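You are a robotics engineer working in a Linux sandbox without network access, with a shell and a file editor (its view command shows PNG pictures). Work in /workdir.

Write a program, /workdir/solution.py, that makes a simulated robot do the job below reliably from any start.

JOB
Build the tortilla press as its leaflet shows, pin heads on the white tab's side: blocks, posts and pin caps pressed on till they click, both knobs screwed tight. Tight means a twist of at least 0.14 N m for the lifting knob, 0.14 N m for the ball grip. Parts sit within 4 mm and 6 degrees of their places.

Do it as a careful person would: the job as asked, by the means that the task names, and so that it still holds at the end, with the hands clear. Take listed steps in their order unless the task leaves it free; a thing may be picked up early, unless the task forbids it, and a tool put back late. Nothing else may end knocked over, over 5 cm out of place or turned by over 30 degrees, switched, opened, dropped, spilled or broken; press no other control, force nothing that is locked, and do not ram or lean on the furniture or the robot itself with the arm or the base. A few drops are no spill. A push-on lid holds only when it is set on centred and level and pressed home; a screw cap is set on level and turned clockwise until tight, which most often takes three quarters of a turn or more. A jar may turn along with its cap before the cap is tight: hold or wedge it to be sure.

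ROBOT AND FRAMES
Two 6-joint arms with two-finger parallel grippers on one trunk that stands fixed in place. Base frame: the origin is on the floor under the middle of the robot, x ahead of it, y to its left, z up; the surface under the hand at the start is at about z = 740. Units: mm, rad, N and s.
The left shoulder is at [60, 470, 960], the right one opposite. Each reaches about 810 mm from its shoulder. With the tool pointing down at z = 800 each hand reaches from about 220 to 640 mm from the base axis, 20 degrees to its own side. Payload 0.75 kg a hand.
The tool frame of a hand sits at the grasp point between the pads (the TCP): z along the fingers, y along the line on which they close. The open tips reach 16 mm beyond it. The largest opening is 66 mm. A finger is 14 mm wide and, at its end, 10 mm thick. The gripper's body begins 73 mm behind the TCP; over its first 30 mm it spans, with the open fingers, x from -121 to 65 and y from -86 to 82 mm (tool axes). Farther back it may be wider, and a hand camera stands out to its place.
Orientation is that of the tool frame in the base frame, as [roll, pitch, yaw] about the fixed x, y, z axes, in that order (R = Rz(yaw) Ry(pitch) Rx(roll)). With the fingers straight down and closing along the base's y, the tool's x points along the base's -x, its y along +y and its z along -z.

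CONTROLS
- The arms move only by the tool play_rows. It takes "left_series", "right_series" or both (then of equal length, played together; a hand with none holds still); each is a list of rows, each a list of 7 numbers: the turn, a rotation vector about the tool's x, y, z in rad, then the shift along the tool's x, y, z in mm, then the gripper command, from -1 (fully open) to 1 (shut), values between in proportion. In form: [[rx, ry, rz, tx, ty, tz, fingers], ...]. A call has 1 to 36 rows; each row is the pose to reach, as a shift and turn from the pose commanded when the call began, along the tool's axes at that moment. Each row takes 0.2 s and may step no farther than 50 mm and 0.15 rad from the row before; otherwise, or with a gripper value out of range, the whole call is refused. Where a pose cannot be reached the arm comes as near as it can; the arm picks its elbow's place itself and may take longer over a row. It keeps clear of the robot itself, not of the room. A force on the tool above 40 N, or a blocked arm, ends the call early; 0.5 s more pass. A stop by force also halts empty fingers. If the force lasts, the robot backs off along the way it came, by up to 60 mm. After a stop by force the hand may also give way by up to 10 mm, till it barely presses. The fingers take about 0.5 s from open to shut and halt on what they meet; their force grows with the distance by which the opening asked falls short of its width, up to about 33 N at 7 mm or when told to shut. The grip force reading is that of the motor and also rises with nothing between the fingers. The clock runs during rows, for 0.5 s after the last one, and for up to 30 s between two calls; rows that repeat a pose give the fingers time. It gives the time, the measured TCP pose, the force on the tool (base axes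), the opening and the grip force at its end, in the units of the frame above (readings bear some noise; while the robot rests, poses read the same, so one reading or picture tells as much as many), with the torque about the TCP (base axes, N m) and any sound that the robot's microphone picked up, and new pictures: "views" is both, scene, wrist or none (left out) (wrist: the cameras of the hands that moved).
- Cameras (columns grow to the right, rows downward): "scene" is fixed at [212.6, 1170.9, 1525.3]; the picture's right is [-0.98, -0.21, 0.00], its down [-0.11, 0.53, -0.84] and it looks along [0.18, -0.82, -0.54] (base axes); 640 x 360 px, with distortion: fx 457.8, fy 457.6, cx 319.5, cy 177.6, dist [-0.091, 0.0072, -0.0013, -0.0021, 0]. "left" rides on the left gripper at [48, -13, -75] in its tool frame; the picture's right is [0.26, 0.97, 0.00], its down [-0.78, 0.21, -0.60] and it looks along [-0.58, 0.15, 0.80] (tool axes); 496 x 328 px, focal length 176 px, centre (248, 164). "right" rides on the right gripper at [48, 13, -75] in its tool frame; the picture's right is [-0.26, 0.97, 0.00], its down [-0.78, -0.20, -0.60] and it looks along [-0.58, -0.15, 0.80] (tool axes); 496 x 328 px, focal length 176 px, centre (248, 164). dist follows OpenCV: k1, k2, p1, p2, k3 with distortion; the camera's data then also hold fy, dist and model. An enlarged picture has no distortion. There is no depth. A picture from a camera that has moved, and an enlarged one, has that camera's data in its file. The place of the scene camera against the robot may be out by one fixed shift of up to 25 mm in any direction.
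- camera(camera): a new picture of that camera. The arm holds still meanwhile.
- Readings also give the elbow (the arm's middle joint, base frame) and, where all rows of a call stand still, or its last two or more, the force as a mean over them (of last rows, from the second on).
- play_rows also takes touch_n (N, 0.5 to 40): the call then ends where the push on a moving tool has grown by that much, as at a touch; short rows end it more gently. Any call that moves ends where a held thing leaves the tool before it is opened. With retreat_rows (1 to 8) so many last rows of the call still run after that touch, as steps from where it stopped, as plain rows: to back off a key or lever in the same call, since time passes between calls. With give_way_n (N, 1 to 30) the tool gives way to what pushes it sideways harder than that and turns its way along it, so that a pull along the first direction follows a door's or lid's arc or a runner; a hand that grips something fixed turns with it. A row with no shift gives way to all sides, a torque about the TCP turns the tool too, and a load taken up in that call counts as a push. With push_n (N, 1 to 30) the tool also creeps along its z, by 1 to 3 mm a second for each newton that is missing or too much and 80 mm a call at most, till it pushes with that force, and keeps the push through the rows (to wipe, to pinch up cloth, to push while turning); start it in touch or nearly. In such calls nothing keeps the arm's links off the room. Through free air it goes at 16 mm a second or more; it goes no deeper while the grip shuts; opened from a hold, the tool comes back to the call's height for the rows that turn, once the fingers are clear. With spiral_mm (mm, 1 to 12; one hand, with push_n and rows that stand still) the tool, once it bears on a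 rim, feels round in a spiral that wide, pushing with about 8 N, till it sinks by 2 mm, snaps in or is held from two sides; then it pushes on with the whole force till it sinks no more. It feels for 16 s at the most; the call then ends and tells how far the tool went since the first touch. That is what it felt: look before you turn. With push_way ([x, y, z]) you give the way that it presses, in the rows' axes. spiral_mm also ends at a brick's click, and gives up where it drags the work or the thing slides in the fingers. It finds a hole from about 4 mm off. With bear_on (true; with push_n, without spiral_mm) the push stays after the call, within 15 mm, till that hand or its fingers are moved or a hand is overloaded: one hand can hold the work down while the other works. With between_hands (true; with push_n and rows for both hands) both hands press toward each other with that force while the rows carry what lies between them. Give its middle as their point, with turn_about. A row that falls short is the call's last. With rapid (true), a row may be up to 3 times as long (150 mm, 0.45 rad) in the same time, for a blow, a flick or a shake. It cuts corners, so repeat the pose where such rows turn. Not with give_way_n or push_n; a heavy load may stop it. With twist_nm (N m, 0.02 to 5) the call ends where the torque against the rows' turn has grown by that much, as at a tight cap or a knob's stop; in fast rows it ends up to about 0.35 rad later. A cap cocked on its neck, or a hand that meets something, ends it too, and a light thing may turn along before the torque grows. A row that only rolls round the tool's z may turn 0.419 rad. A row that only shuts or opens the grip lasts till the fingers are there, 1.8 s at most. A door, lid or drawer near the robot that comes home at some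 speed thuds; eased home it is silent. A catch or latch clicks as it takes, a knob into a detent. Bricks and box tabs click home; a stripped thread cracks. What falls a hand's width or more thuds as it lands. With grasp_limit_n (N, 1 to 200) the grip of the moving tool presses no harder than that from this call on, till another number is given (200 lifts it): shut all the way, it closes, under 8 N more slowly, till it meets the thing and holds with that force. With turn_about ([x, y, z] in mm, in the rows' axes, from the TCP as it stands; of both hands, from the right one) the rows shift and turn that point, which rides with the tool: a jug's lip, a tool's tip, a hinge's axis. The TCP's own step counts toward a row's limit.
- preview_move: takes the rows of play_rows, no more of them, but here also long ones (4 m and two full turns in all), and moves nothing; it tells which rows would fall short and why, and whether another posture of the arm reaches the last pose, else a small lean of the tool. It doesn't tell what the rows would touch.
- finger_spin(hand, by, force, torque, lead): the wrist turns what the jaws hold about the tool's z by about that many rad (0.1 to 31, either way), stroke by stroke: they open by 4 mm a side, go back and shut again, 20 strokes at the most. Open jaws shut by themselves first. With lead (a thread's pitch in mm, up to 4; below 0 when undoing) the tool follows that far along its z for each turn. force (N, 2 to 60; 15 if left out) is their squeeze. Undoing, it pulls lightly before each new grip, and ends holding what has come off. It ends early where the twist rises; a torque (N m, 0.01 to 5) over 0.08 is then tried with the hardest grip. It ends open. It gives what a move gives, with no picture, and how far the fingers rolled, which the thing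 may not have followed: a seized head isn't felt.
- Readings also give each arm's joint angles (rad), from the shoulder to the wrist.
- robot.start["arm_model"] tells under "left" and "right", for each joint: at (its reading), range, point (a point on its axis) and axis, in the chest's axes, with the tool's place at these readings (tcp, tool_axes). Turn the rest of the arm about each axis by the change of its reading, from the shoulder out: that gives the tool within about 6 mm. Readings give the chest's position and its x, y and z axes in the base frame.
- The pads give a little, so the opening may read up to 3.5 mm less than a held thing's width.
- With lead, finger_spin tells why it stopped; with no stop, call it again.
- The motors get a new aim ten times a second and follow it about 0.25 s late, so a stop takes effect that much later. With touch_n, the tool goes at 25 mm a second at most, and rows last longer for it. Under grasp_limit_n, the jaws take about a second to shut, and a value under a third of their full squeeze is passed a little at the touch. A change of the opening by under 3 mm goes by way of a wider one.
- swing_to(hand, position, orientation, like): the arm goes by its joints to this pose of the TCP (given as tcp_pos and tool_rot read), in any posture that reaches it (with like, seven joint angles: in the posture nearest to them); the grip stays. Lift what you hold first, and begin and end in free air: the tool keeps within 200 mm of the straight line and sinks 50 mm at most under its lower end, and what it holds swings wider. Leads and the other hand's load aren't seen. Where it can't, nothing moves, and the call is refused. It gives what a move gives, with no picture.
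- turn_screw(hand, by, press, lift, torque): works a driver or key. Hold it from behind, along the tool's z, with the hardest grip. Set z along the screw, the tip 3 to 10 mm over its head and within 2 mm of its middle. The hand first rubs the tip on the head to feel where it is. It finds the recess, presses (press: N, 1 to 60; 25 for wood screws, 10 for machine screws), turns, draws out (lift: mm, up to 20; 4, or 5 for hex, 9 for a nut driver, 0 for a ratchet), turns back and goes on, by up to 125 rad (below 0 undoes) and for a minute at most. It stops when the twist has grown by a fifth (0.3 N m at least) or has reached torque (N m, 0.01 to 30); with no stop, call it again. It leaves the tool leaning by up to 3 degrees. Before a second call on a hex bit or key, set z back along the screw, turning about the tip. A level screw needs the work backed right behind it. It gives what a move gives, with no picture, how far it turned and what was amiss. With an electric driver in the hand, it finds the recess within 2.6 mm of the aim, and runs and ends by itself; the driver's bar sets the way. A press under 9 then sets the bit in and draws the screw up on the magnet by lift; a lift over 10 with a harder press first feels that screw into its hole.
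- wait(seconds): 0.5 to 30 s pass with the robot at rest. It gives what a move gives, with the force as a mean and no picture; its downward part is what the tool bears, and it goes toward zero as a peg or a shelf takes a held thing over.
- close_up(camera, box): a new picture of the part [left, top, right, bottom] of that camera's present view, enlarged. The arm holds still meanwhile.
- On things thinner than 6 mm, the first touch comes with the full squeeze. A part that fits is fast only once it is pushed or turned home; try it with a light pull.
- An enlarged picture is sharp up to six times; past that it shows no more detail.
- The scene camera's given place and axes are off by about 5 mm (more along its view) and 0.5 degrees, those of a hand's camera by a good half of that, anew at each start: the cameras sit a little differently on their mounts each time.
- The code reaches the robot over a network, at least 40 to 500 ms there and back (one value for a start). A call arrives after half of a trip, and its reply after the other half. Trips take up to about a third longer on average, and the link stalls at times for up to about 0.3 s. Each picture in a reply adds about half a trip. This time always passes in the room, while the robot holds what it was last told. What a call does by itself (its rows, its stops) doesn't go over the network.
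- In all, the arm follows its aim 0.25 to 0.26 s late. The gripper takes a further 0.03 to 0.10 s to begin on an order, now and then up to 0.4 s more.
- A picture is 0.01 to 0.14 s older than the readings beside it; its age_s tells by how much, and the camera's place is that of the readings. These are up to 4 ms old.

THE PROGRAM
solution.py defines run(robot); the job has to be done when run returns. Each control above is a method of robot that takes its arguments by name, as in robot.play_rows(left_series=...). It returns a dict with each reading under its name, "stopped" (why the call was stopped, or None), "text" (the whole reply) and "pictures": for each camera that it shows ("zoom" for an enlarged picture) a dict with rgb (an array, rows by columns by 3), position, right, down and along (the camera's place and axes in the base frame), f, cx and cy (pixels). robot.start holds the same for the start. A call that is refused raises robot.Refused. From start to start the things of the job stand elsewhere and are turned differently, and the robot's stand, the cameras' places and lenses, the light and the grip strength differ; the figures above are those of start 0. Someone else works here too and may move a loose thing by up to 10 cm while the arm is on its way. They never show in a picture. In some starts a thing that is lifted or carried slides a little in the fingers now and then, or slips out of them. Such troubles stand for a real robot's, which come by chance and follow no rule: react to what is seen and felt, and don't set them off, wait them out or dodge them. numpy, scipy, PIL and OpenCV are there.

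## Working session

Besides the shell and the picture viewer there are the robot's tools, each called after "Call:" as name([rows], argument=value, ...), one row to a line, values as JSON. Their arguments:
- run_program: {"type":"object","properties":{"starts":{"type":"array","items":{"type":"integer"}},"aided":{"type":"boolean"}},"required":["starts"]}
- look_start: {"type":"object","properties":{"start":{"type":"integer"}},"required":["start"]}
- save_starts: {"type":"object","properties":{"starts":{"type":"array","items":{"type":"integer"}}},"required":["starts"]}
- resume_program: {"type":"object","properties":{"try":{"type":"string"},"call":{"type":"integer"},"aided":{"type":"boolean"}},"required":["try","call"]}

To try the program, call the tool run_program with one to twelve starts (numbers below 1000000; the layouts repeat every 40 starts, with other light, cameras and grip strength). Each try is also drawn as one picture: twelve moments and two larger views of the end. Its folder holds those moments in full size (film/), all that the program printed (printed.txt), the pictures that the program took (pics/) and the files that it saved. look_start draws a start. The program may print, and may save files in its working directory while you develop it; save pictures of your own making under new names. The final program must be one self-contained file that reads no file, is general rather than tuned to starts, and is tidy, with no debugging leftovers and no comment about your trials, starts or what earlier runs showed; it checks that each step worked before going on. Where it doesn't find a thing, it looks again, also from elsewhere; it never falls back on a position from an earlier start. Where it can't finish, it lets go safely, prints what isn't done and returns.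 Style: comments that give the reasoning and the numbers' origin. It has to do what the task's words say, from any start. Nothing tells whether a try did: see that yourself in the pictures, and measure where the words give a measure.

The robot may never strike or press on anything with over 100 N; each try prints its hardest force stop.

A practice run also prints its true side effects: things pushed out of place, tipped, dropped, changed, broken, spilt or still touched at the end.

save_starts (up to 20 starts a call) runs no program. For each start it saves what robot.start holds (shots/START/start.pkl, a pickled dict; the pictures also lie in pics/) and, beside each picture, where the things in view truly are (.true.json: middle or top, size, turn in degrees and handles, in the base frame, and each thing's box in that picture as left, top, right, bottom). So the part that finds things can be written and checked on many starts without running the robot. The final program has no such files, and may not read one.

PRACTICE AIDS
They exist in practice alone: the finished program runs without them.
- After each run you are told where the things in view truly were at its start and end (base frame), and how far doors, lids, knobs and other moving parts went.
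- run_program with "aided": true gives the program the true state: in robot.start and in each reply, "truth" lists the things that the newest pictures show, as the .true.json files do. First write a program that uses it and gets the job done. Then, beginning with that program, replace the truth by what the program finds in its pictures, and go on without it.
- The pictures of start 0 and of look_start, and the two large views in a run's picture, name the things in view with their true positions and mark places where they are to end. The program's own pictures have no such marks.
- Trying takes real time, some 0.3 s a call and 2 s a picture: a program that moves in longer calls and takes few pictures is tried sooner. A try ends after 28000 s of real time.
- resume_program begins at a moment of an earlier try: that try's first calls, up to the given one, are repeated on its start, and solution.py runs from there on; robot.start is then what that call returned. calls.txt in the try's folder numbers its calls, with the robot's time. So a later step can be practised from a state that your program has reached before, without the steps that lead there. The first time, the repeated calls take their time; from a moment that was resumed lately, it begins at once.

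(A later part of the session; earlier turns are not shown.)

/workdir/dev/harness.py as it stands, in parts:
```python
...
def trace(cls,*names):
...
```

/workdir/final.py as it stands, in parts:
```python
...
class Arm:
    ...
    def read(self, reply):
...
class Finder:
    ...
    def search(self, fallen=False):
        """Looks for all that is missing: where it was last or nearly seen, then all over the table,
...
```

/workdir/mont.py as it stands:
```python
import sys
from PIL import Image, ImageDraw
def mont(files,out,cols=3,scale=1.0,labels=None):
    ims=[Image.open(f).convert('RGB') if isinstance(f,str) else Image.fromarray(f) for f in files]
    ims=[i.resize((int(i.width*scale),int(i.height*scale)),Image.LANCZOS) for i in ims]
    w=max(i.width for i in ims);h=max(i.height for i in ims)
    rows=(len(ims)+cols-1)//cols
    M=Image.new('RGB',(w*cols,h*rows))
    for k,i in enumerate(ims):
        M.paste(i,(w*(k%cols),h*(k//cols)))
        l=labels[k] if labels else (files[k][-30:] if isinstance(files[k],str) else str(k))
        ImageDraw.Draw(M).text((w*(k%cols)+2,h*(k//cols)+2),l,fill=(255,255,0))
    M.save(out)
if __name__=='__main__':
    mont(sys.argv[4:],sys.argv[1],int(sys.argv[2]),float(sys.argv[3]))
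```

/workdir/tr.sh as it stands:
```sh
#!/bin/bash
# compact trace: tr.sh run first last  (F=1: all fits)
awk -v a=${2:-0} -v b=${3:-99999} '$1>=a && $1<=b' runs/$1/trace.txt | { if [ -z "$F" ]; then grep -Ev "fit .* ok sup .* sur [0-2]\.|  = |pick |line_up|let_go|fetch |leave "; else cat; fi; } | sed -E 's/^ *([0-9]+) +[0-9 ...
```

```bash
cd /workdir && W=200 ./tr.sh 041_start88 262 345 | grep -v "^[0-9]* plan \|hold\b\|travel\|overlook" | head -90; cat dev/pins.py | head -30
```

```text
262 glide left [355.2 111.8 818.4] left [-2.7 1.6 -5.6] F [6.4 -7.4 -1.1] miss [-3.4 -3.1 22.4] turn [-0.5 0.5 0]
263 glide left [355.2 111.8 817.4] left [-2.5 1.6 -6.6] F [6.2 -7.2 -2.7] miss [-3.5 -3.1 22.6] turn [-0.5 0.6 0.1]
266 glide left [355.2 112.2 831.1] left [0 1.1 0.1] F [1.2 -2.1 -8.7] miss [-2.8 0.3 29.2] turn [0.2 0.2 -0.1]
270 close_in left [355.2 112.2 829.1] None 1.2/0.6/0.1 0.7/-0.4/0.1 [0.7 0.1 0.4] F [-0.2 -0.3 0.9]
272 glide left [355.1 112.1 818.1] left [-0.7 -1.2 -1.1] F [6.1 -8.2 -5.7] miss [-0.3 -0.4 17.2] turn [-0.2 0 -0.3]
274 lay_down Fitting
275 glide left [355 113.6 800.7] left [0.1 -0.3 -1.5] F [1.3 -2.6 5.6] miss [0.3 0.2 -0] turn [-0.2 -0 -0.2]
277 fingers left 37.5 gap 37.5
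278 glide left [355.5 113.4 852.3] left [0.8 -0.9 3.7] F [0.4 -0.8 -5.6] 
279 glide left [354.6 114.2 898.6] left [0.2 -0.8 3.2] F [0.8 -0.4 -5] 
281 left plate hole [-0.9 0.9] tail [-0.9 0.5]
281 #### step pin plate
281 slide_press (Placing Placing Placing)
281 slide base8 (Placing Placing Placing)
281 straighten plate 5 1.60
281 review 
284 reviewed plate hole [-1 0.7] tail [-1 -0.1] base [355.7 118.8] 89.2
284 thread Placing -1.03
284 grasp long pin19 Hold
289 close_in right [500 -56.1 787.7] None 0.1/0.4/0.2 [0 -0.1 -0.4] F [1.5 1.2 3.2]
291 close_in right [500.1 -56.2 787.7] None 0.4/-0.5/0.3 [0.3 0.2 0.5] F [3 2.3 3]
292 glide right [500.1 -56.2 768.7] left [2.2 2.4 3.4] F [-7.2 -8 2.4] 
293 fingers right 0 gap 15.8
294 glide right [497.6 -58.3 794.6] left [-0.3 -0.1 0.3] F [0.6 0 -6.7] 
295 set_down right [326.7 -123.9 748.5]
298 close_in right [334.2 -134.3 764.1] None 1.4/-1.7/0.5 [1.2 -0.8 1.7] F [-3 -2.2 1.5]
299 glide right [334.2 -134.3 755.1] left [0.8 -1.5 -2.2] F [0.2 -0.8 9.9] 
300 fingers right 27.6 gap 27.3
301 glide right [332.7 -133.2 812.5] left [0.6 -1.2 0.4] F [-0.3 -0.3 -5.4] 
302 grasp long pin19 Hold
306 close_in left [328.4 -125.9 781.8] None 0.6/-3.5/0.2 [-0.3 -0.5 3.5] F [-4.9 11.8 2.9]
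308 close_in left [328.3 -126 781.5] None 0.4/1.0/0.2 [-0.1 0.3 -1] F [-2 7.1 2.9]
309 glide left [328.3 -126 758.5] left [0 0.4 0.3] F [-2.7 8.9 4] 
310 fingers left 0 gap 15.6
311 glide left [328 -126.7 788.1] left [-0.6 1.1 -0.3] F [3.2 -8 -6] 
317 close_in left [488.6 25.7 786.3] None 4.9/-1.1/0.8 1.2/-0.5/0.2 [0.5 -0.8 0.9] F [7.2 -7.7 -5.3]
319 enter Fitting 8 (2 2)
322 close_in left [483.3 25.8 786.4] None 1.0/-0.0/0.2 0.9/0.0/0.2 0.3/-0.4/0.2 [0.4 0.3 -0.1] F [9.8 -12.1 -5.6]
323 glide left [472.3 25.9 786.4] left [0.7 0.1 -0.7] F [8.6 -13.5 -5.3] miss [-0.1 -0.6 -77.3] turn [-0.1 -0 0]
325 glide left [463.7 26.8 786.8] left [-0.4 -0.2 0.5] F [8.2 -12 -5.7] miss [0 0.1 -70.4] turn [0.1 -0.1 0.1]
327 glide left [459.5 26.1 786.7] left [-2 -1.7 -0.3] F [10 -13.5 -5.8] miss [0.1 -0.6 -67.5] turn [-0 -0.6 0.2]
329 glide left [455 26 786.7] left [-0.7 -0.3 -1.2] F [7.4 -12.2 -5.3] miss [-0.7 -1.2 -61.7] turn [-0.1 -0.2 0.1]
331 > play_rows {} heard: pop
331 glide left [442.9 26.1 786.7] left [-0.8 0.1 -1.6] F [8.4 -12.4 -5.3] miss [-0.9 -1.4 -49.9] turn [-0.3 -0.1 0.2]
332 !! Trouble('the long pin has popped a block or post loose on its way in') 
332 #### TROUBLE Trouble('the long pin has popped a block or post loose on its way in') thread:336 < pin:300
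332 recover 
332 withdraw left
333 glide left [489.1 25.8 788.4] left [0.6 0.9 -2.3] F [-6.7 9.9 1.2] miss [-0.9 -3.8 -95.5] turn [-0.3 -0.2 0.4]
334 glide left [488.5 24.9 815.7] left [-0.4 0.2 -1.4] F [1.6 -1.8 -6.2] 
334 withdraw right
335 set_down left [505 44.1 748.5]
338 fit long pin ok sup 0.69 sur 3.8 det 0.64 n 145 d [-0.6 3.2 0.6] [-3.3 -0.3 -0.5]
339 close_in left [505.6 40.9 771] None 0.6/0.5/0.2 [0.6 -0.1 -0.5] F [1.9 -0.8 2]
340 glide left [505.6 40.9 762] left [1.9 -1.6 1.4] F [-9.8 6.4 3.3] 
341 fingers left 27.6 gap 27.9
342 glide left [504.3 42 815.2] left [2.1 -2 3] F [3.4 -2.5 -5.9] 
343 fit long pin ok sup 0.55 sur 3.3 det 0.50 n 140 d [-1.7 5.5 0.8] [2.2 0.5 -0.6]
343 search fallen=True
343 review 
import sys,re,glob
for run in sorted(glob.glob('runs/03[6-9]_start*')+glob.glob('runs/04*_start*')):
    L=open(run+'/trace.txt').read().splitlines()
    on=False; out=[]; last=''
    for l in L:
        if '#### step' in l:
            on = ('pin '+sys.argv[1]) in l
            if on: out.append('| ')
            continue
        m=re.search(sys.argv[1]+r' hole \[([^\]]*)\]',l)
        if m:
            last=m.group(1).split()
            if on: out.append('h'+last[0])
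        if not on: continue
        if 'thread Placing' in l: out.append('T('+l.split()[-1]+')')
        if 'heard' in l and 'pop' in l: out.append('POP')
        if 'heard' in l and 'snap' in l: out.append('snap')
        if 'push_home' in l and 'TROUBLE' not in l: out.append('PH')
        if ' centre ' in l: out.append('centre')
        if 'TROUBLE' in l: out.append('TR')
        m=re.search(r'glide.*miss \[([^\]]*)\]',l)
        if m: out.append('%d'%round(-float(m.group(1).split()[2])))
    print(run[5:], ' '.join(out)[:230])
```

```bash
cd /workdir && cat > dev/pins2.py <<'EOF'
import sys,re,glob
for run in sorted(glob.glob('runs/03[6-9]_start*')+glob.glob('runs/04*_start*')):
    L=open(run+'/trace.txt').read().splitlines()
    on=False; out=[]
    for l in L:
        if '#### step' in l:
            on = ('pin '+sys.argv[1]) in l
            continue
        if not on: continue
        if 'thread Placing' in l: out.append('T('+l.split()[-1]+')')
        if 'heard' in l and 'pop' in l: out.append('POP')
        if 'push_home' in l and 'TROUBLE' not in l: out.append('PH')
        m=re.search(r'glide.*miss \[([^\]]*)\]',l)
        if m: v=m.group(1).split(); out.append('%d:%.1f,%.1f'%(round(-float(v[2])),float(v[0]),float(v[1])))
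    if out and (len(sys.argv)<3 or 'POP' in out): print(run[5:].replace('start',''), ' '.join(out)[:330])
EOF
python3 dev/pins2.py plate | tail -32; echo; python3 dev/pins2.py lever p
```

```text
038_50 79:-0.1,0.1 68:-0.4,0.1 58:0.2,0.3 48:-0.6,0.5 37:-0.5,0.9 26:-0.2,1.1 19:-0.8,0.9 PH
038_55 79:-0.6,0.0 69:-0.7,-0.1 58:-0.4,0.3 48:-0.2,0.6 38:-0.9,0.8 28:-0.9,1.0 22:-0.7,1.1 20:-0.6,1.4 PH
038_65 78:0.3,0.6 69:0.3,0.2 59:0.2,1.1 49:0.2,0.9 40:0.3,1.5 30:0.2,1.1 22:0.6,1.3 20:0.7,1.3 24:-0.1,1.5 17:0.1,2.1 PH
038_66 77:0.1,0.5 64:0.5,0.9 52:-0.1,0.6 41:-0.3,0.5 31:-0.4,0.9 22:-0.4,1.6 19:-0.2,1.3 PH
038_98 78:0.4,0.6 68:0.4,-0.0 58:0.1,-0.2 47:0.1,-0.1 35:0.2,0.1 24:0.4,0.2 18:0.6,0.2 PH
039_105 78:0.5,0.2 68:0.5,0.0 56:0.4,0.5 45:0.9,0.9 36:1.4,1.1 27:0.4,0.8 37:1.4,1.5 29:0.7,1.8 20:0.8,1.9 21:1.0,1.6 23:2.0,0.5 20:1.6,1.7 24:0.2,-2.5 POP 20:-0.7,-1.8 PH
039_138 78:0.3,0.5 67:-0.2,1.5 54:-0.2,0.1 44:-0.5,0.1 33:-0.8,0.4 21:-0.2,1.0 PH
039_40 79:0.3,0.2 69:0.1,0.1 58:0.2,0.2 48:0.3,-0.1 38:0.4,0.3 29:-0.2,0.5 19:0.3,0.6 PH
039_42 78:-0.6,0.6 67:-0.3,1.4 56:0.4,1.0 46:0.7,0.9 37:0.8,1.3 28:0.4,1.6 20:0.9,1.5 PH PH
039_43 79:0.7,0.3 70:0.2,0.7 60:0.4,0.8 49:0.3,1.1 40:0.3,1.4 30:0.3,1.3 18:0.5,1.3 PH
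039_45 79:0.4,0.8 69:0.2,1.2 58:0.8,0.3 48:0.1,0.2 37:0.8,0.1 25:0.6,0.1 18:0.4,0.6 PH
039_51 79:0.1,-0.5 69:0.8,-0.8 59:0.6,-0.5 49:1.1,-0.5 40:0.9,0.1 32:0.1,0.7 39:-0.8,5.3 29:-0.6,2.0 23:0.9,2.3 21:1.0,2.0 PH
039_53 78:-0.9,0.7 67:-0.7,0.8 56:0.5,0.8 46:0.4,0.6 36:0.4,0.8 27:0.5,0.9 19:0.1,0.9 PH
039_56 78:0.1,0.9 67:-0.4,1.4 55:-0.1,1.9 44:0.1,1.3 34:-0.1,1.5 24:-0.3,1.7 20:-0.8,2.0 PH
039_59 79:1.0,0.3 68:-0.0,0.6 56:0.4,0.9 46:-0.0,0.7 35:-0.3,0.7 24:0.1,0.7 19:0.4,0.7 PH
039_87 77:-0.0,1.0 66:-0.5,0.9 55:0.5,0.9 45:-0.4,0.3 34:-0.2,0.5 23:0.4,1.0 19:0.3,1.6 PH
039_92 78:-0.7,0.7 68:-0.2,0.6 59:-0.5,1.7 49:-0.4,1.7 38:-0.4,1.4 27:0.1,0.9 18:-0.5,1.1 PH
040_283 78:0.6,0.7 70:0.9,0.9 65:0.8,0.8 61:0.9,1.0 49:0.6,0.7 36:0.1,0.6 27:0.7,0.5 24:0.4,0.8 20:-0.1,0.7 PH
040_289 78:-0.3,2.0 70:-0.5,2.5 66:-0.3,3.1 60:-0.3,2.8 50:-0.1,1.8 37:-0.3,1.9 28:-0.5,1.9 24:-0.5,2.1 20:-0.2,1.8 PH
040_296 79:-0.3,0.8 71:-0.8,0.6 66:-0.5,0.7 62:-0.1,0.4 50:-0.6,0.8 37:-0.4,1.0 27:-0.7,1.0 22:-0.7,1.0 18:-0.1,0.9 PH
041_57 78:-0.8,-0.1 70:-0.8,-0.3 66:-1.1,0.1 62:-1.2,-0.1 50:-0.8,-0.1 37:-1.1,0.1 28:-1.1,0.5 22:-0.3,0.3 19:-1.0,0.3 PH
041_60 78:0.1,0.8 70:-0.1,1.4 66:0.0,0.8 62:0.2,1.2 50:0.3,1.2 39:0.2,1.2 27:0.2,1.5 22:0.5,1.3 18:0.7,1.8 PH
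041_61 78:0.3,0.3 70:-0.2,0.3 65:1.3,0.5 62:0.6,0.0 49:0.6,0.2 36:0.6,0.2 29:0.8,0.4 24:1.1,0.4 19:1.4,0.1 PH
041_62 78:0.5,0.4 70:-0.3,0.6 67:0.6,0.4 61:0.7,0.5 50:1.1,0.3 38:1.3,0.7 28:1.3,0.8 23:1.0,1.1 18:1.1,1.0 PH
041_63 79:-0.2,-1.1 70:-0.3,-1.2 65:0.4,-1.0 61:0.4,-0.7 49:-0.1,-0.4 39:-0.1,-0.8 30:0.5,-0.2 24:0.9,0.3 22:1.1,0.5 25:0.7,3.5 23:0.6,1.9 19:-0.0,1.5 PH
041_64 78:-0.6,0.5 70:-1.0,0.5 65:0.4,0.4 62:0.2,0.6 50:0.4,0.8 37:0.2,0.8 28:0.3,0.6 23:0.7,0.3 19:0.3,0.6 PH
041_67 78:-0.1,0.5 71:-0.7,0.9 66:-0.1,0.6 62:-0.1,0.4 50:-0.5,0.2 38:-0.7,0.5 26:-0.8,0.7 22:-0.5,0.7 18:-0.7,0.7 PH
041_68 77:-0.3,1.6 69:-0.4,2.3 65:0.3,1.4 60:-0.2,1.8 48:0.0,1.7 36:-0.2,1.4 28:-0.3,1.2 22:-0.5,1.1 18:-0.4,1.2 PH
041_69 79:0.6,0.5 70:0.4,0.7 65:0.6,0.6 61:0.5,0.6 48:0.2,0.7 37:0.2,0.7 28:0.2,1.2 23:0.2,1.1 20:0.2,0.8 PH
041_84 78:-0.5,0.6 71:-0.7,0.6 66:-0.2,0.5 62:-0.4,1.0 48:-0.4,0.7 35:-0.7,0.9 26:-0.7,1.0 23:-0.2,1.2 17:0.2,0.9 PH
041_88 77:-0.1,-0.6 70:0.0,0.1 68:0.1,-0.6 62:-0.7,-1.2 POP 50:-0.9,-1.4 96:-0.9,-3.8 78:0.2,0.2 71:0.5,0.7 67:0.7,0.7 62:0.8,0.9 POP 50:-0.6,0.7 96:-0.5,-0.0 82:0.4,-1.3 81:2.0,-4.5 84:0.2,2.4 73:0.6,1.4 68:1.3,0.7 64:1.5,0.5 56:1.0,-0.5 POP 44:0.3,-0.5 95:1.4,0.1 78:-0.4,1.3 70:-0.1,0.5 67:0.0,1.3 61:-0.3,0.7 50:-0.1,0.2 38:0.6,0.0 2
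041_96 77:-0.1,0.7 70:-0.7,0.6 65:-0.9,0.6 61:-0.5,0.8 48:-0.4,0.8 36:-0.1,1.3 29:-0.0,1.4 24:0.3,1.1 19:0.0,0.6 PH

036_25 56:-0.2,0.2 45:-0.0,0.4 POP 34:-0.3,-0.0 PH POP PH
038_44 56:0.0,0.6 44:-0.8,1.2 32:-1.3,1.8 22:-1.3,1.9 19:-0.5,2.3 25:-0.9,2.5 POP 18:-0.1,1.2 PH
038_98 POP 60:2.2,1.0 60:2.5,1.2 68:2.7,-0.7 56:-0.3,0.0 45:-0.7,-0.9 34:-0.9,-0.1 PH PH PH
039_42 56:1.1,0.5 45:0.7,1.2 35:0.8,1.5 26:-0.0,1.5 19:0.2,0.9 PH PH POP
039_56 56:0.0,0.6 45:-0.2,-0.2 POP 35:-0.2,-0.1 31:0.5,0.2 PH POP
039_59 POP 55:0.0,1.0 45:-0.2,0.8 34:0.7,0.8 29:0.3,1.2 PH POP PH POP PH PH
040_283 56:-0.4,-0.2 49:-0.6,0.0 46:-0.8,0.2 POP 45:-2.0,1.4 46:0.3,1.4 73:0.8,2.3 56:0.1,0.1 47:-0.8,0.1 44:0.1,0.3 39:0.9,0.6 28:0.8,0.2 23:0.4,0.2 19:0.6,0.2 PH PH
040_289 56:0.2,0.1 48:-0.6,-0.0 45:-0.4,0.2 POP 39:0.2,0.6 74:0.3,1.8 56:0.3,-0.2 47:0.5,0.1 43:-0.6,0.2 39:-0.8,-0.2 27:-0.1,0.0 22:-0.1,0.6 18:0.3,0.4 PH PH
040_296 56:0.7,-0.3 48:0.5,-0.3 46:1.0,0.1 POP 39:1.4,-0.4 72:1.7,-0.5 55:0.4,-0.2 48:0.5,-0.5 43:0.8,0.9 38:1.1,-0.2 28:-0.1,0.4 24:-0.4,0.1 20:0.6,-1.0 PH
```

```bash
cd /workdir && W=170 ./tr.sh 041_start88 343 470 | grep  "reach\|heard\|reviewed\|thread\|centre\|close_in.*78[0-9]\.[0-9]\]" | head -60; ls runs/041_start88/ov | awk -F_ '$1>=318 && $1<=333' | tr '\n' ' '; python3 mont.py v/a.png 2 1.4 runs/041_start88/ov/0330_base.jpg runs/041_start88/ov/0332_base.jpg runs/041_start88/ov/0412_base.jpg runs/041_start88/ov/0414_base.jpg
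```

```text
346 reviewed plate hole [-0.9 -1.2] tail [-0.9 0.3] base [354.3 119.2] 89.0
349 reviewed plate hole [-0.9 -1.4] tail [-0.9 -0.1] base [354.8 119] 89.0
350 reach Hold base8 [-0 -0 -1]
361 reviewed plate hole [-1 -1.1] tail [-1 0.3] base [354.8 119] 89.0
362 reach Hold base8 [-0 -0 -1]
373 reviewed plate hole [-1 -1.2] tail [-1 0.3] base [354.7 119] 89.0
374 reach Hold base8 [-0 -0 -1]
380 > play_rows {} heard: snap
384 reviewed plate hole [-0.7 -1.1] tail [-0.8 0.1] base [354.7 118.4] 89.0
387 reviewed plate hole [-0.6 -1.1] tail [-0.6 0.1] base [354.7 118.2] 89.0
387 thread Placing -0.63
401 close_in left [488.1 24.7 787.4] None 0.9/0.4/0.4 [-0.4 0.2 -0.9] F [11 -15.1 -5.3]
404 close_in left [482.9 24.7 787.3] None 0.6/0.4/0.3 [-0.4 -0.6 -0.1] F [11 -13.3 -5.6]
413 > play_rows {} heard: pop
414 #### TROUBLE Trouble('the long pin has popped a block or post loose on its way in') thread:336 < pin:300
428 reviewed plate hole [-0.7 -0.6] tail [-0.7 -0.1] base [354.6 119] 89.0
431 reviewed plate hole [-0.6 -0.6] tail [-0.6 -0] base [354.7 118.5] 89.0
432 reach Hold base8 [-0 -0 -1]
443 reviewed plate hole [-0.6 -0.7] tail [-0.6 -0.1] base [354.8 118.5] 89.0
444 reach Hold base8 [-0 -0 -1]
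455 reviewed plate hole [-0.5 -0.6] tail [-0.5 0] base [355 118.4] 89.0
456 reach Hold base8 [-0 -0 -1]
462 > play_rows {} heard: snap
466 reviewed plate hole [-0.5 -0.5] tail [-0.5 0.1] base [354.7 118.2] 89.0
466 reach Hold base8 [-1 -0 -0] alone=True
0318_base.jpg 0319_longpin.jpg 0324_base.jpg 0326_base.jpg 0328_base.jpg 0330_base.jpg 0332_base.jpg 
```

View /workdir/v/a.png

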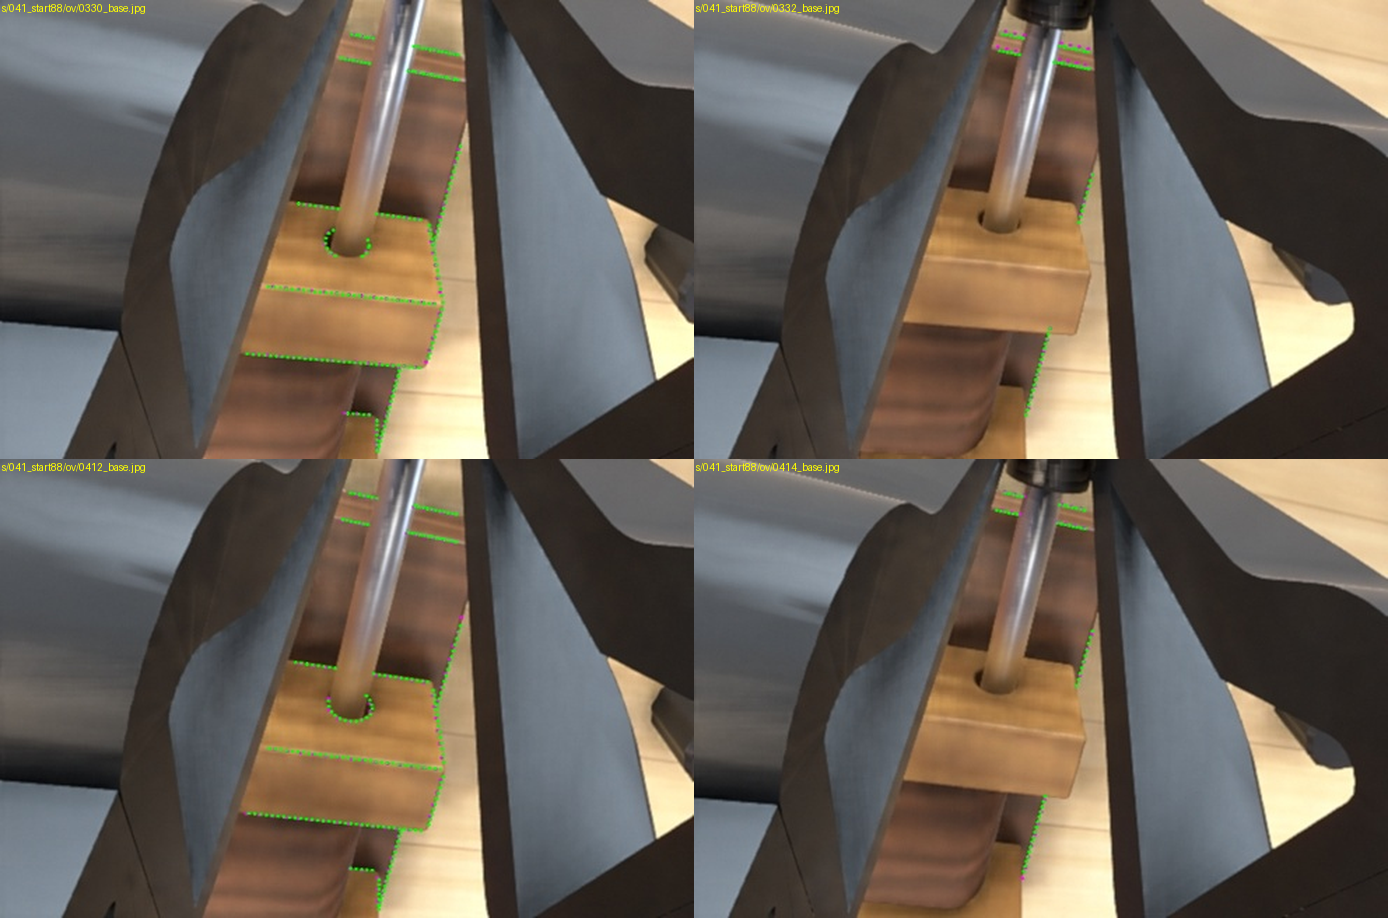

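```bash
cd /workdir && grep -n "#### " runs/041_start64/trace.txt | cut -c1-170; n=$(grep "#### step lever" runs/041_start64/trace.txt | head -1 | awk '{print $1}'); W=200 ./tr.sh 041_start64 $n $((n+75)) | grep -v "travel\|overlook" | head -90
```

```text
1:   0    0.0 #### step survey
74:  72   52.0 #### step upright 0
124: 113  125.5 #### step upright 1
174: 154  197.5 #### step upright 2
205: 180  241.2 #### step upright 3
233: 202  274.1 #### step disc
262: 226  313.0 #### step plate
296: 253  350.5 #### step pin plate
423: 345  489.1 #### step knob knob plate
583: 480  751.4 #### step lever
608: 499  771.5 #### TROUBLE Trouble('the lever has slid in the fingers') check_load:150 < look_at:258 < line_up:265 < lever:270
644: 517  793.5 #### step lever
680: 550  835.8 #### step pin lever
797: 631  952.4 #### step cap
866: 683 1055.6 #### step cap
955: 750 1174.7 #### step knob ball lever
1125: 900 1449.8 #### TROUBLE Trouble('the ball is stiff but not down') knob:429
1139: 904 1452.9 #### step knob ball lever
1259: 981 1570.0 #### step finish
480 reviewed plate hole [0.6 0.7] tail [0.6 0.6] base [399.1 53] -92.8
480 #### step lever
480 straighten plate 2.50
480 plan lever12 2.1 left width 20 1.0/24 > 0.5/24 [399.8 63.5 802.3] cpu 0.1
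480 grasp lever12 Hold
482 fit lever ok sup 0.85 sur 4.6 det 0.00 n 374 d [4.6 -0.8 -2.9] [0.9 0.1 0.2]
483 close_in left [560 44.3 783.9] None 0.4/-0.2/0.5 [-0.4 -0 0.2] F [-9.4 7.3 3]
484 fit lever ok sup 0.81 sur 5.5 det 0.00 n 400 d [2.6 1.4 -3.6] [0.4 0.6 0.1]
485 close_in left [561.2 43.7 783.5] None 0.4/-1.2/0.2 [-0.4 -0.1 1.2] F [-14 10.5 2.1]
486 glide left [561.2 43.7 760.5] left [0 -0.1 -0.2] F [-12.2 9.5 4.2] 
487 fingers left 0 gap 19.0
488 glide left [562.1 42.9 790.6] left [-1.5 1.5 -3] F [14.9 -11.2 -5.9] 
489 fit lever ok sup 0.87 sur 3.4 det 0.00 n 400 d [1.6 0.1 3.1] [0.3 -0.4 -0]
492 fit lever FAIL sup 0.80 sur 6.4 det 0.00 n 400 d [1.1 0.9 -0.4] [0.6 1.1 1.1]
493 fit lever ok sup 0.80 sur 5.2 det 0.00 n 400 d [1.1 1 -0.3] [0.8 1.2 1.1]
494 close_in left [401.7 79.3 854] None 2.2/1.3/0.2 [0.8 2.1 -1.3] F [1.2 -0.5 2.6]
496 fit lever FAIL sup 0.87 sur 7.3 det 0.00 n 400 d [2.6 1 -1.1] [1.6 -1.5 -0.6]
497 fit lever FAIL sup 0.88 sur 6.1 det 0.00 n 400 d [1.9 1 -1.1] [1.7 -1.5 -0.6]
498 fit lever best 17/21 sup 0.82 sur 3.3 det 0.28 n 182 d [0.2 -1.4 -6] [-0.2 -7.4 0.5]
499 !! Trouble('the lever has slid in the fingers') 
499 recover 
499 withdraw left
500 glide left [400.5 77.3 879.3] left [1.4 -1.4 2.2] F [3.9 -4 -4.4] 
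500 withdraw right
501 !! Trouble('there is no room to put the lever down') 
501 recover 
501 withdraw left
502 glide left [399 77.4 903.2] left [1 -0.4 0.9] F [1.6 -0.9 -5.3] 
502 withdraw right
503 fit lever FAIL sup 0.16 sur 2.2 det 0.49 n 236 d [0.4 -0.3 0.9] [-0.3 -1.2 0.3]
504 fit lever FAIL sup 0.72 sur 10.5 det 0.00 n 204 d [3.6 0.8 51.5] [-0.5 -47.4 -0.6]
505 fit lever best 0/21 sup 0.76 sur 2.9 det 0.00 n 400 d [0 1.5 1] [0.1 -1.5 -0.1]
506 set_down left [545 111.1 742]
508 fit lever ok sup 0.85 sur 4.5 det 0.00 n 400 d [1.2 0.5 -1.1] [1.5 0.1 -0.4]
509 close_in left [540.3 124.9 769.9] None 0.7/0.4/0.5 [0.5 -0.5 -0.4] F [-9.8 4.9 3.3]
510 glide left [540.3 124.9 760.9] left [-0.8 -0.9 0.5] F [-10.7 5.5 2.8] 
511 fingers left 31.2 gap 31.2
512 glide left [541.2 125.8 815.5] left [-0.4 -2.4 2.6] F [3.6 -1.4 -4.6] 
513 fit lever ok sup 0.92 sur 4.0 det 0.00 n 386 d [2.1 -2.1 -5.7] [-0.3 0.1 -0.1]
513 search fallen=True
513 review 
516 gap_at_head left long pin19
517 reviewed plate hole [0.7 0.9] tail [0.7 0.7] base [400.6 53.6] -92.7
517 #### step lever
517 straighten plate 2.50
517 plan lever12 1.3 left width 20 0.5/12 > 0.4/12 [401.2 64.2 802.6] cpu 0.2
517 grasp lever12 Hold
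520 close_in left [540.8 122 783] None 2.0/0.3/0.2 [-1.9 -0.4 -0.3] F [1.5 -1.4 3.2]
523 close_in left [540.8 121.5 783] None 1.3/-1.0/0.2 0.6/0.2/0.3 [0.5 0.3 -0.2] F [1.8 -0.8 2.9]
524 glide left [540.8 121.5 760] left [3 -3.3 1.2] F [-8.9 7.5 5.9] 
525 fingers left 0 gap 18.9
526 glide left [539.8 123.9 788.5] left [1.5 -1.2 4.2] F [6.6 -4.7 -5.5] 
531 close_in left [401.4 77.8 854.5] None 0.7/0.5/0.1 [-0.6 0.4 -0.5] F [1.5 0.6 2.3]
533 enter Fitting 10 (3 1)
534 close_in left [400.5 77.4 849.5] None 0.5/-1.4/0.1 [0.4 0.3 1.4] F [1.3 -0.6 1.7]
535 glide left [400.5 77.4 836.5] left [0 0.2 -1.5] F [1.2 -1.3 2.6] miss [0.2 0.2 16.8] turn [0 -0.1 0.1]
537 lay_down Fitting
538 glide left [401.2 76.9 819.6] left [0.3 -1.8 -0] F [-1.8 2.3 3.5] miss [-1.9 0.8 -1.8] turn [-0.4 0.2 0.6]
546 fingers left 26.9 gap 26.9
547 glide left [401.6 78 869.4] left [0.8 -0.9 3.2] F [1.6 -0.4 -5.4] 
548 glide left [400.8 78.9 916.1] left [1.5 -0.7 3.5] F [0.4 -1.9 -5.7] 
550 fit lever ok sup 0.96 sur 3.1 det 0.00 n 176 d [-3.1 -0.2 -2.5] [0.1 0 -0.2]
550 left lever hole [-4 -0.4] tail [-4 -0.2]
550 #### step pin lever
550 slide_press (Placing)
550 slide base8 (Placing)
550 plan short pin20 4.1 right width 17 0.1/0 > 2.0/0 [351.3 -36.6 812.9] cpu 0.1
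550 straighten lever 5 1.60
550 review 
554 gap_at_head left long pin19
555 reviewed plate hole [0.8 0.6] tail [0.8 0.9] lever hole [-6.2 -1.3] tail [-6.2 -0.7] base [400.5 53.5] -92.7
555 centre lever12 Hold 6.24
```

```bash
cd /workdir && W=200 ./tr.sh 041_start84 524 640 | grep -v "travel\|overlook" | head -90
```

```text
524 glide left [366.8 186.1 803.6] left [-0.8 0.3 0.2] F [0.8 -0.3 2.5] 
525 fingers left 0 gap 29.8
526 fingers left 39.8 gap 39.8
527 glide left [366 185.5 852.6] left [-0.7 0.9 -1.8] F [0.6 -0.3 -5.5] 
528 glide left [366.7 184.6 904.4] left [0 -0.4 -2] F [0.8 -0.1 -5.8] 
530 left plate hole [0.6 0.9] tail [0.6 -1.5]
530 plan lever12 1.3 left width 20 0.7/24 > 0.3/24 [367.6 177.1 801.5] cpu 0.1
530 grasp lever12 Hold
534 close_in left [578.8 135 783.9] None 3.7/3.2/0.5 1.0/0.5/0.3 [0.7 -0.8 -0.5] F [-12.4 5.7 2.4]
535 fit lever FAIL sup 0.76 sur 6.5 det 0.00 n 400 d [4.3 0.4 -1.6] [1.2 1.1 0.5]
536 fit lever ok sup 0.77 sur 5.4 det 0.00 n 400 d [6.5 0.2 -1.9] [0.5 1.2 0.5]
537 close_in left [579.4 129.3 783.5] None 1.1/0.3/0.1 [0.8 -0.7 -0.3] F [-11.1 4.9 2.6]
538 glide left [579.4 129.3 760.5] left [-1.2 -0.7 -0.6] F [-4.8 2.6 2.9] 
539 fingers left 0 gap 19.2
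540 glide left [580.9 129.7 790.6] left [-1.8 0.4 -1] F [1.6 -1.4 -5.5] 
541 fit lever ok sup 0.72 sur 3.4 det 0.00 n 400 d [2.6 0.3 0.1] [2 0.3 0.9]
544 fit lever ok sup 0.86 sur 3.4 det 0.00 n 400 d [-2.9 0.2 0.1] [0.6 -1.1 -0.5]
545 close_in left [367.6 203.4 855.9] None 0.9/-1.3/0.6 [-0.4 -0.8 1.3] F [-1.9 1.7 0.4]
547 enter Fitting 10 (3 1)
548 close_in left [367.4 204.8 850.9] None 0.5/0.3/0.4 [0.4 0.3 -0.3] F [0.2 0.3 1]
549 glide left [367.3 204.7 837.9] left [0.1 2 -2.3] F [-0.8 -0.5 6.7] miss [-2 -0 17.2] turn [-0.2 0.1 -0]
551 fit lever ok sup 0.85 sur 5.3 det 0.00 n 400 d [-0.4 -0.3 -3.3] [0.1 -7.6 0.3]
552 glide left [366.5 207.8 852.6] left [-0.5 1.4 -0.3] F [6 -7.4 -3.6] miss [-1.4 -0.3 30.5] turn [0.1 -0.2 0.1]
557 close_in left [366.4 208.3 850.5] None 1.1/-0.2/0.3 1.3/-0.7/0.2 0.1/-0.8/0.2 [0.1 -0 0.8] F [0.4 -1.2 1.9]
558 glide left [366.4 208.3 837.5] left [-0.5 1 -3.9] F [-1 -2.1 7.8] miss [-0.5 -0.6 18.9] turn [-0.3 -0 -0]
560 fit lever ok sup 0.82 sur 4.3 det 0.00 n 400 d [0.2 -0.3 -3.5] [-0 -6.3 0.5]
560 !! Trouble('the lever has slid in the fingers') 
560 #### TROUBLE Trouble('the lever has slid in the fingers') check_load:150 < enter:302 < lever:271
560 recover 
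560 withdraw left
561 glide left [367.8 207.2 849.9] left [1.1 -3.7 1.4] F [-0.1 -1 -6.4] miss [2.6 0.2 34.3] turn [-0.2 -6.7 0.5]
562 glide left [366.7 210.9 873.4] left [-2.9 1.5 -1.7] F [0.1 -1.4 -5.7] 
562 withdraw right
563 set_down left [517 181.1 739.9]
566 close_in left [527.2 150.5 769.3] None 0.9/0.3/0.2 [-0.8 -0.3 -0.3] F [-5.9 3.4 0.7]
567 glide left [527.2 150.5 760.3] left [-0.3 -0.3 -1.9] F [-4.8 3.9 3.8] 
568 fingers left 31.2 gap 31.0
569 glide left [527.5 150.8 817.1] left [-2.5 0.3 -2] F [2 -0.8 -4.1] 
570 search fallen=True
570 review 
573 gap_at_head left long pin19
574 reviewed plate hole [0.4 0.4] tail [0.4 -1.9] base [367.7 187.9] 91.0
574 #### step lever
574 straighten plate 2.50
574 plan lever12 0.5 left width 20 0.4/1 > 0.1/0 [368.1 177.6 801.6] cpu 0.2
574 grasp lever12 Hold
577 close_in left [527.6 153.8 781.6] None 1.7/-0.4/0.4 [0.3 -1.6 0.4] F [-5 3.6 2.1]
579 close_in left [527.5 153.9 781.5] None 0.5/-0.9/0.2 [0.2 0.5 0.9] F [-2.4 0.2 2.8]
580 glide left [527.5 153.9 758.5] left [-0.7 -0.7 0.9] F [-1.8 1.4 3.2] 
581 fingers left 0 gap 19.0
582 glide left [528.2 154.3 787.1] left [1.1 -0.9 1.3] F [4 -4.1 -7.6] 
586 fit lever ok sup 0.83 sur 3.9 det 0.00 n 400 d [-1.6 -0.5 3.5] [1.2 1.3 0.5]
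587 close_in left [366.9 206.6 851.2] None 1.2/-0.3/0.2 [-0.1 1.2 0.3] F [-1.4 2.2 1.1]
589 enter Fitting 10 (3 1)
590 close_in left [366.6 206.4 845.4] None 0.6/-0.4/0.3 [-0.3 -0.5 0.4] F [-1.9 2 1.1]
591 glide left [366.6 206.4 832.4] left [-0.9 0.7 -3.9] F [-0.5 -0.7 7.2] miss [-0.7 -0.6 19] turn [-0.3 -0 0.2]
593 fit lever ok sup 0.82 sur 3.8 det 0.00 n 400 d [0.3 -0.2 -1.7] [-0.2 -5.1 0.3]
594 glide left [366.3 207.5 846.8] left [-0.5 1.1 -1.7] F [6 -7 -2.9] miss [-1.1 -0.4 31.7] turn [-0.1 0 0.1]
597 close_in left [365.8 207.1 844.2] None 0.5/-0.0/0.3 [-0.5 0.1 0] F [-0.3 -0.5 1.5]
598 glide left [365.7 207.1 831.2] left [-1.2 1.1 -3.7] F [0.4 0.4 7.5] miss [-1.2 -0.2 18.4] turn [-0.2 0.2 0.3]
600 fit lever ok sup 0.81 sur 3.3 det 0.00 n 400 d [-0.1 -0.3 -1.5] [-0 -4.5 0.3]
601 glide left [365.8 208.5 845.6] left [-0.3 2.1 -0.7] F [6.8 -5.6 -3.8] miss [-2.1 0.1 30.8] turn [-0.2 -0.1 -0.1]
606 close_in left [365.2 208 842.6] None 1.2/-0.4/0.2 0.9/0.8/0.1 0.9/0.5/0.1 [-0.1 0.9 -0.5] F [-0.3 -1.1 2.4]
607 glide left [365.2 208 829.6] left [0.3 0.7 -1.1] F [0.3 -0.2 3.1] miss [-0.7 1.5 16.1] turn [-0 -0 0.2]
609 fit lever FAIL sup 0.76 sur 5.8 det 0.00 n 400 d [0.3 -0.7 4.1] [0.3 2.2 0.4]
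610 fit lever ok sup 0.78 sur 4.3 det 0.00 n 400 d [1.2 -0.8 4.8] [0.3 2.9 0.5]
610 !! Trouble('the lever has slid in the fingers') 
610 #### TROUBLE Trouble('the lever has slid in the fingers') check_load:150 < enter:302 < lever:271
610 recover 
610 withdraw left
611 glide left [366.3 207 850.6] left [-1.6 2.3 -2.1] F [0.2 -1 -6.1] miss [-1.6 -0.6 36.4] turn [0 3.6 1.1]
612 glide left [367.9 204.7 877.7] left [-1.9 1 -2.8] F [0.2 -1.3 -5.6] 
612 withdraw right
613 set_down left [517 130.9 749.5]
615 fit lever FAIL sup 0.86 sur 12.5 det 0.00 n 396 d [0.4 1.4 -8.6] [-1.6 -5.2 -1.2]
616 fit lever FAIL sup 0.90 sur 8.7 det 0.00 n 324 d [-1.1 1.6 -10] [-1.4 -6.6 -1.4]
617 fit lever best 2/21 sup 0.90 sur 2.9 det 0.00 n 187 d [0.2 0.1 7.6] [0.4 12.4 0.4]
619 close_in left [526.4 159.7 775.8] None 1.4/2.4/0.4 [-0.9 1.1 -2.4] F [1.3 -1.4 2.6]
620 glide left [526.4 159.7 766.8] left [0.3 -1.4 -0.2] F [2.5 -1.6 1.4] 
621 fingers left 31.0 gap 31.0
622 glide left [526.5 161 822.3] left [-2.1 -0.1 -0.9] F [0.5 -1.8 -5.5] 
623 fit lever ok sup 0.94 sur 4.9 det 0.00 n 199 d [-4 -2 -7.6] [-0.3 0.7 -0.3]
623 search fallen=True
623 review 
626 gap_at_head left long pin19
627 reviewed plate hole [0.2 0] tail [0.2 -2.1] base [367.6 187.8] 91.0
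627 #### step lever
627 straighten plate 2.50
627 plan lever12 0.3 left width 20 0.0/13 > 0.1/12 [368 177.5 801.8] cpu 0.3
627 grasp lever12 Hold
```

```bash
cd /workdir && W=200 ./tr.sh 041_start64 868 985 | grep -v "travel\|overlook" | head -150 | cut -c1-130
```

```text
868 roll q6 1.695 cmd 1.698 twist 0.0 gap 38.9 z 856.8 F [1.2 -1.5 0.2]
869 roll q6 1.638 cmd 1.628 twist 0.08 gap 28.5 z 856.8 F [-4 3.4 0.1]
870 roll q6 1.571 cmd 1.558 twist 0.06 gap 28.5 z 856.8 F [-4.3 4 -0.1]
871 roll q6 1.499 cmd 1.488 twist 0.08 gap 28.5 z 856.8 F [-2.8 3.1 0.9]
872 roll q6 1.434 cmd 1.418 twist 0.08 gap 28.5 z 856.8 F [-1.1 1.5 0.5]
873 roll q6 1.364 cmd 1.348 twist 0.09 gap 28.5 z 856.8 F [-4.1 2.5 -1]
874 roll q6 1.284 cmd 1.278 twist -0.0 gap 28.5 z 856.8 F [1.8 -1.2 -0.1]
875 roll q6 1.224 cmd 1.208 twist 0.09 gap 28.5 z 856.7 F [-0.9 1.5 0.4]
876 roll q6 1.15 cmd 1.138 twist 0.11 gap 28.5 z 856.7 F [-0.8 0.5 -0.4]
877 roll q6 1.071 cmd 1.068 twist 0.01 gap 28.5 z 856.6 F [2.8 -1.9 0.6]
878 roll q6 1.008 cmd 0.998 twist 0.09 gap 28.5 z 856.6 F [-4.6 2.6 0.7]
879 roll q6 0.933 cmd 0.928 twist 0.02 gap 28.5 z 856.5 F [2.5 -3.5 1.3]
880 roll q6 0.871 cmd 0.858 twist 0.09 gap 28.5 z 856.3 F [-4.7 4.5 -0.8]
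881 roll q6 0.793 cmd 0.788 twist 0.02 gap 28.5 z 856.3 F [-2.3 1.2 -0.1]
882 roll q6 0.728 cmd 0.718 twist 0.08 gap 28.5 z 856.1 F [0.5 0.7 -0.2]
883 roll q6 0.664 cmd 0.648 twist 0.08 gap 28.5 z 855.9 F [1.9 -1.5 0.2]
884 roll q6 1.7 cmd 1.698 twist -0.03 gap 39.4 z 855.9 F [1.9 -1 0.4]
885 roll q6 1.642 cmd 1.628 twist 0.13 gap 28.3 z 855.9 F [-0.2 0.8 -0.8]
886 roll q6 1.619 cmd 1.598 twist 0.11 gap 28.3 z 855.9 F [-0.1 0.5 -0.1]
887 roll q6 1.551 cmd 1.528 twist 0.19 gap 28.3 z 855.9 F [0 0.7 0.8]
888 roll q6 1.525 cmd 1.498 twist 0.17 gap 28.3 z 855.9 F [-0.4 0.1 0.4]
889 roll q6 1.489 cmd 1.468 twist 0.19 gap 28.3 z 855.9 F [-1.2 0.6 0.2]
890 roll q6 1.468 cmd 1.438 twist 0.23 gap 28.3 z 855.9 F [-0.6 0.8 0.4]
891 roll q6 1.438 cmd 1.408 twist 0.24 gap 28.3 z 856.0 F [-0.9 -0.2 0.6]
892 roll q6 1.404 cmd 1.378 twist 0.25 gap 28.3 z 856.0 F [-1.9 1.5 -0.3]
893 roll q6 1.38 cmd 1.348 twist 0.23 gap 28.3 z 856.1 F [-1.4 2.4 -0.1]
894 roll q6 1.354 cmd 1.318 twist 0.24 gap 28.3 z 856.1 F [0.9 -1.5 0.3]
895 roll q6 1.325 cmd 1.288 twist 0.29 gap 28.3 z 856.1 F [0.2 -0.4 -0.2]
896 fingers left 39 gap 38.3
897 glide left [404.9 161.5 905.9] left [0.9 -0.8 1.3] F [0.6 -0.6 -4.4] 
899 fit lever ok sup 0.92 sur 3.3 det 0.00 n 272 d [1.4 1.6 -3.8] [0.1 0 -0.6]
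900 #### TROUBLE Trouble('the ball is stiff but not down') knob:429
900 recover 
900 withdraw left
900 withdraw right
900 search fallen=True
900 review 
904 reviewed plate hole [0.6 1.3] tail [0.6 1.6] lever hole [-1.5 -0.8] tail [-1.5 1.4] base [400 52.3] -93.0
904 #### step knob ball lever
904 screw ball17
904 stroke ball17
909 close_in left [407 162.1 882.7] None 0.5/-0.7/0.2 [0.5 0.3 0.7] F [-1.7 0.4 1.9]
912 close_in left [407 162.1 882.8] None 1.5/0.4/0.2 0.5/-1.3/0.2 [-0 0.5 1.3] F [-0.7 0.6 1.6]
913 glide left [407 162.1 855.8] left [-0.2 -0.6 -0.1] F [1.2 -0.9 2.7] 
914 roll q6 1.682 cmd 1.687 twist -0.1 gap 39.7 z 853.1 F [-7.4 5 0.3]
915 roll q6 1.655 cmd 1.618 twist 0.27 gap 28.8 z 853.4 F [-5.2 4.9 0.6]
916 roll q6 1.627 cmd 1.588 twist 0.28 gap 28.8 z 853.4 F [-3.2 2.6 -0.2]
917 fingers left 39 gap 39.3
918 glide left [406.2 164.1 903.9] left [0.4 -0.4 0.1] F [0.2 -1 -4.9] 
920 fit lever ok sup 0.81 sur 3.2 det 0.00 n 225 d [1.2 -0.4 -3.6] [0.1 -0 0.1]
921 review 
925 reviewed plate hole [0.6 1.2] tail [0.6 1.5] lever hole [-1.5 -0.4] tail [-1.5 0.9] base [400.1 52.7] -93.0
925 press_again 
925 review 
929 reviewed plate hole [0.6 1.2] tail [0.6 1.4] lever hole [-1.4 -0.5] tail [-1.4 0.9] base [399.9 52.6] -93.0
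929 reach Hold base8 [-0 -0 -1]
933 close_in right [376.2 -38.5 855.2] None 1.2/1.6/0.3 [-0.1 -1.2 -1.6] F [-0.4 -1 2.4]
935 close_in right [376.2 -38.5 854.2] None 0.2/-0.2/0.3 [0.2 0 0.2] F [-2.6 -4.6 1.7]
936 glide right [376.2 -38.5 839.2] left [-0.1 -0.8 -4.6] F [2.4 2.5 11.7] 
937 glide right [376.2 -38.5 836.2] left [-0.1 -0.9 -7.6] F [1.5 0.7 15.2] 
938 glide right [376.3 -37.6 893.8] left [0.4 -0.3 0.6] F [0.6 1.3 -5.2] 
938 review 
943 reviewed plate hole [0.5 1.1] tail [0.5 1.4] lever hole [-1.6 -0.5] tail [-1.5 0.8] base [400 52.4] -93.0
943 reach Hold base8 [-0 -0 -1]
947 close_in right [411.9 -40.2 856.3] None 1.5/2.0/0.2 [-1.1 1 -2] F [1.2 1.6 2.4]
949 close_in right [412 -40.2 855.3] None 0.9/-1.0/0.3 [-0.7 0.6 1] F [0.1 -0.2 2.8]
950 glide right [411.9 -40.2 840.3] left [-1.7 -0.9 -4.6] F [1 -0.5 6.5] 
951 glide right [411.9 -40.2 837.3] left [-1.9 -0.9 -7.4] F [1.6 3.2 13.5] 
952 glide right [413.8 -39.3 894.7] left [0.8 0.8 1.7] F [0.6 1.8 -5.4] 
952 review 
957 reviewed plate hole [0.5 1.1] tail [0.5 1.3] lever hole [-1.5 -0.4] tail [-1.5 0.9] base [400.1 52.5] -93.0
957 reach Hold base8 [-0 -0 -1]
960 close_in left [370.4 144 817.9] None 0.1/1.1/0.4 [0 0.1 -1.1] F [0.3 -1.1 3.8]
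962 close_in left [370.3 144 816.9] None 0.6/-1.1/0.2 [-0 -0.6 1.1] F [-1.1 1 1.4]
963 glide left [370.3 144 801.9] left [0.2 -0.2 -3.9] F [-4.2 4.5 10.7] 
964 glide left [370.3 144 798.9] left [-1 1.2 -6.8] F [-1.7 0.6 12.7] 
965 glide left [371.3 142.8 855.7] left [0.6 0 -0.7] F [0.8 -0.3 -5.3] 
965 review 
969 reviewed plate hole [0.7 1.1] tail [0.7 1.4] lever hole [-1.6 -0.5] tail [-1.6 0.8] base [400 52.6] -93.0
969 reach Hold base8 [-0 -0 -1]
972 close_in left [436.8 141.8 817.1] None 0.4/1.6/0.4 [-0.2 -0.3 -1.6] F [0.8 -2 2.9]
974 close_in left [436.9 141.7 816.1] None 0.9/-0.3/0.1 [-0.1 0.9 0.3] F [-0.9 0.2 3.1]
975 glide left [436.9 141.7 801.1] left [-0.6 0.6 -4.2] F [5 -4.7 12.1] 
976 glide left [436.9 141.7 798.1] left [-0.7 0.6 -7.2] F [3.5 -3.3 14.1] 
977 glide left [437.6 141.1 855.3] left [0.4 0.1 1.3] F [0.6 -1.2 -4.5] 
977 review 
981 reviewed plate hole [0.6 1.1] tail [0.6 1.5] lever hole [-1.5 -0.5] tail [-1.5 0.8] base [400.2 52.7] -93.0
981 #### step finish
981 review 
985 reviewed plate hole [0.6 1.2] tail [0.6 1.5] lever hole [-1.5 -0.5] tail [-1.5 0.9] base [399.9 52.8] -93.0
985 straighten plate 2.50
985 review 
```

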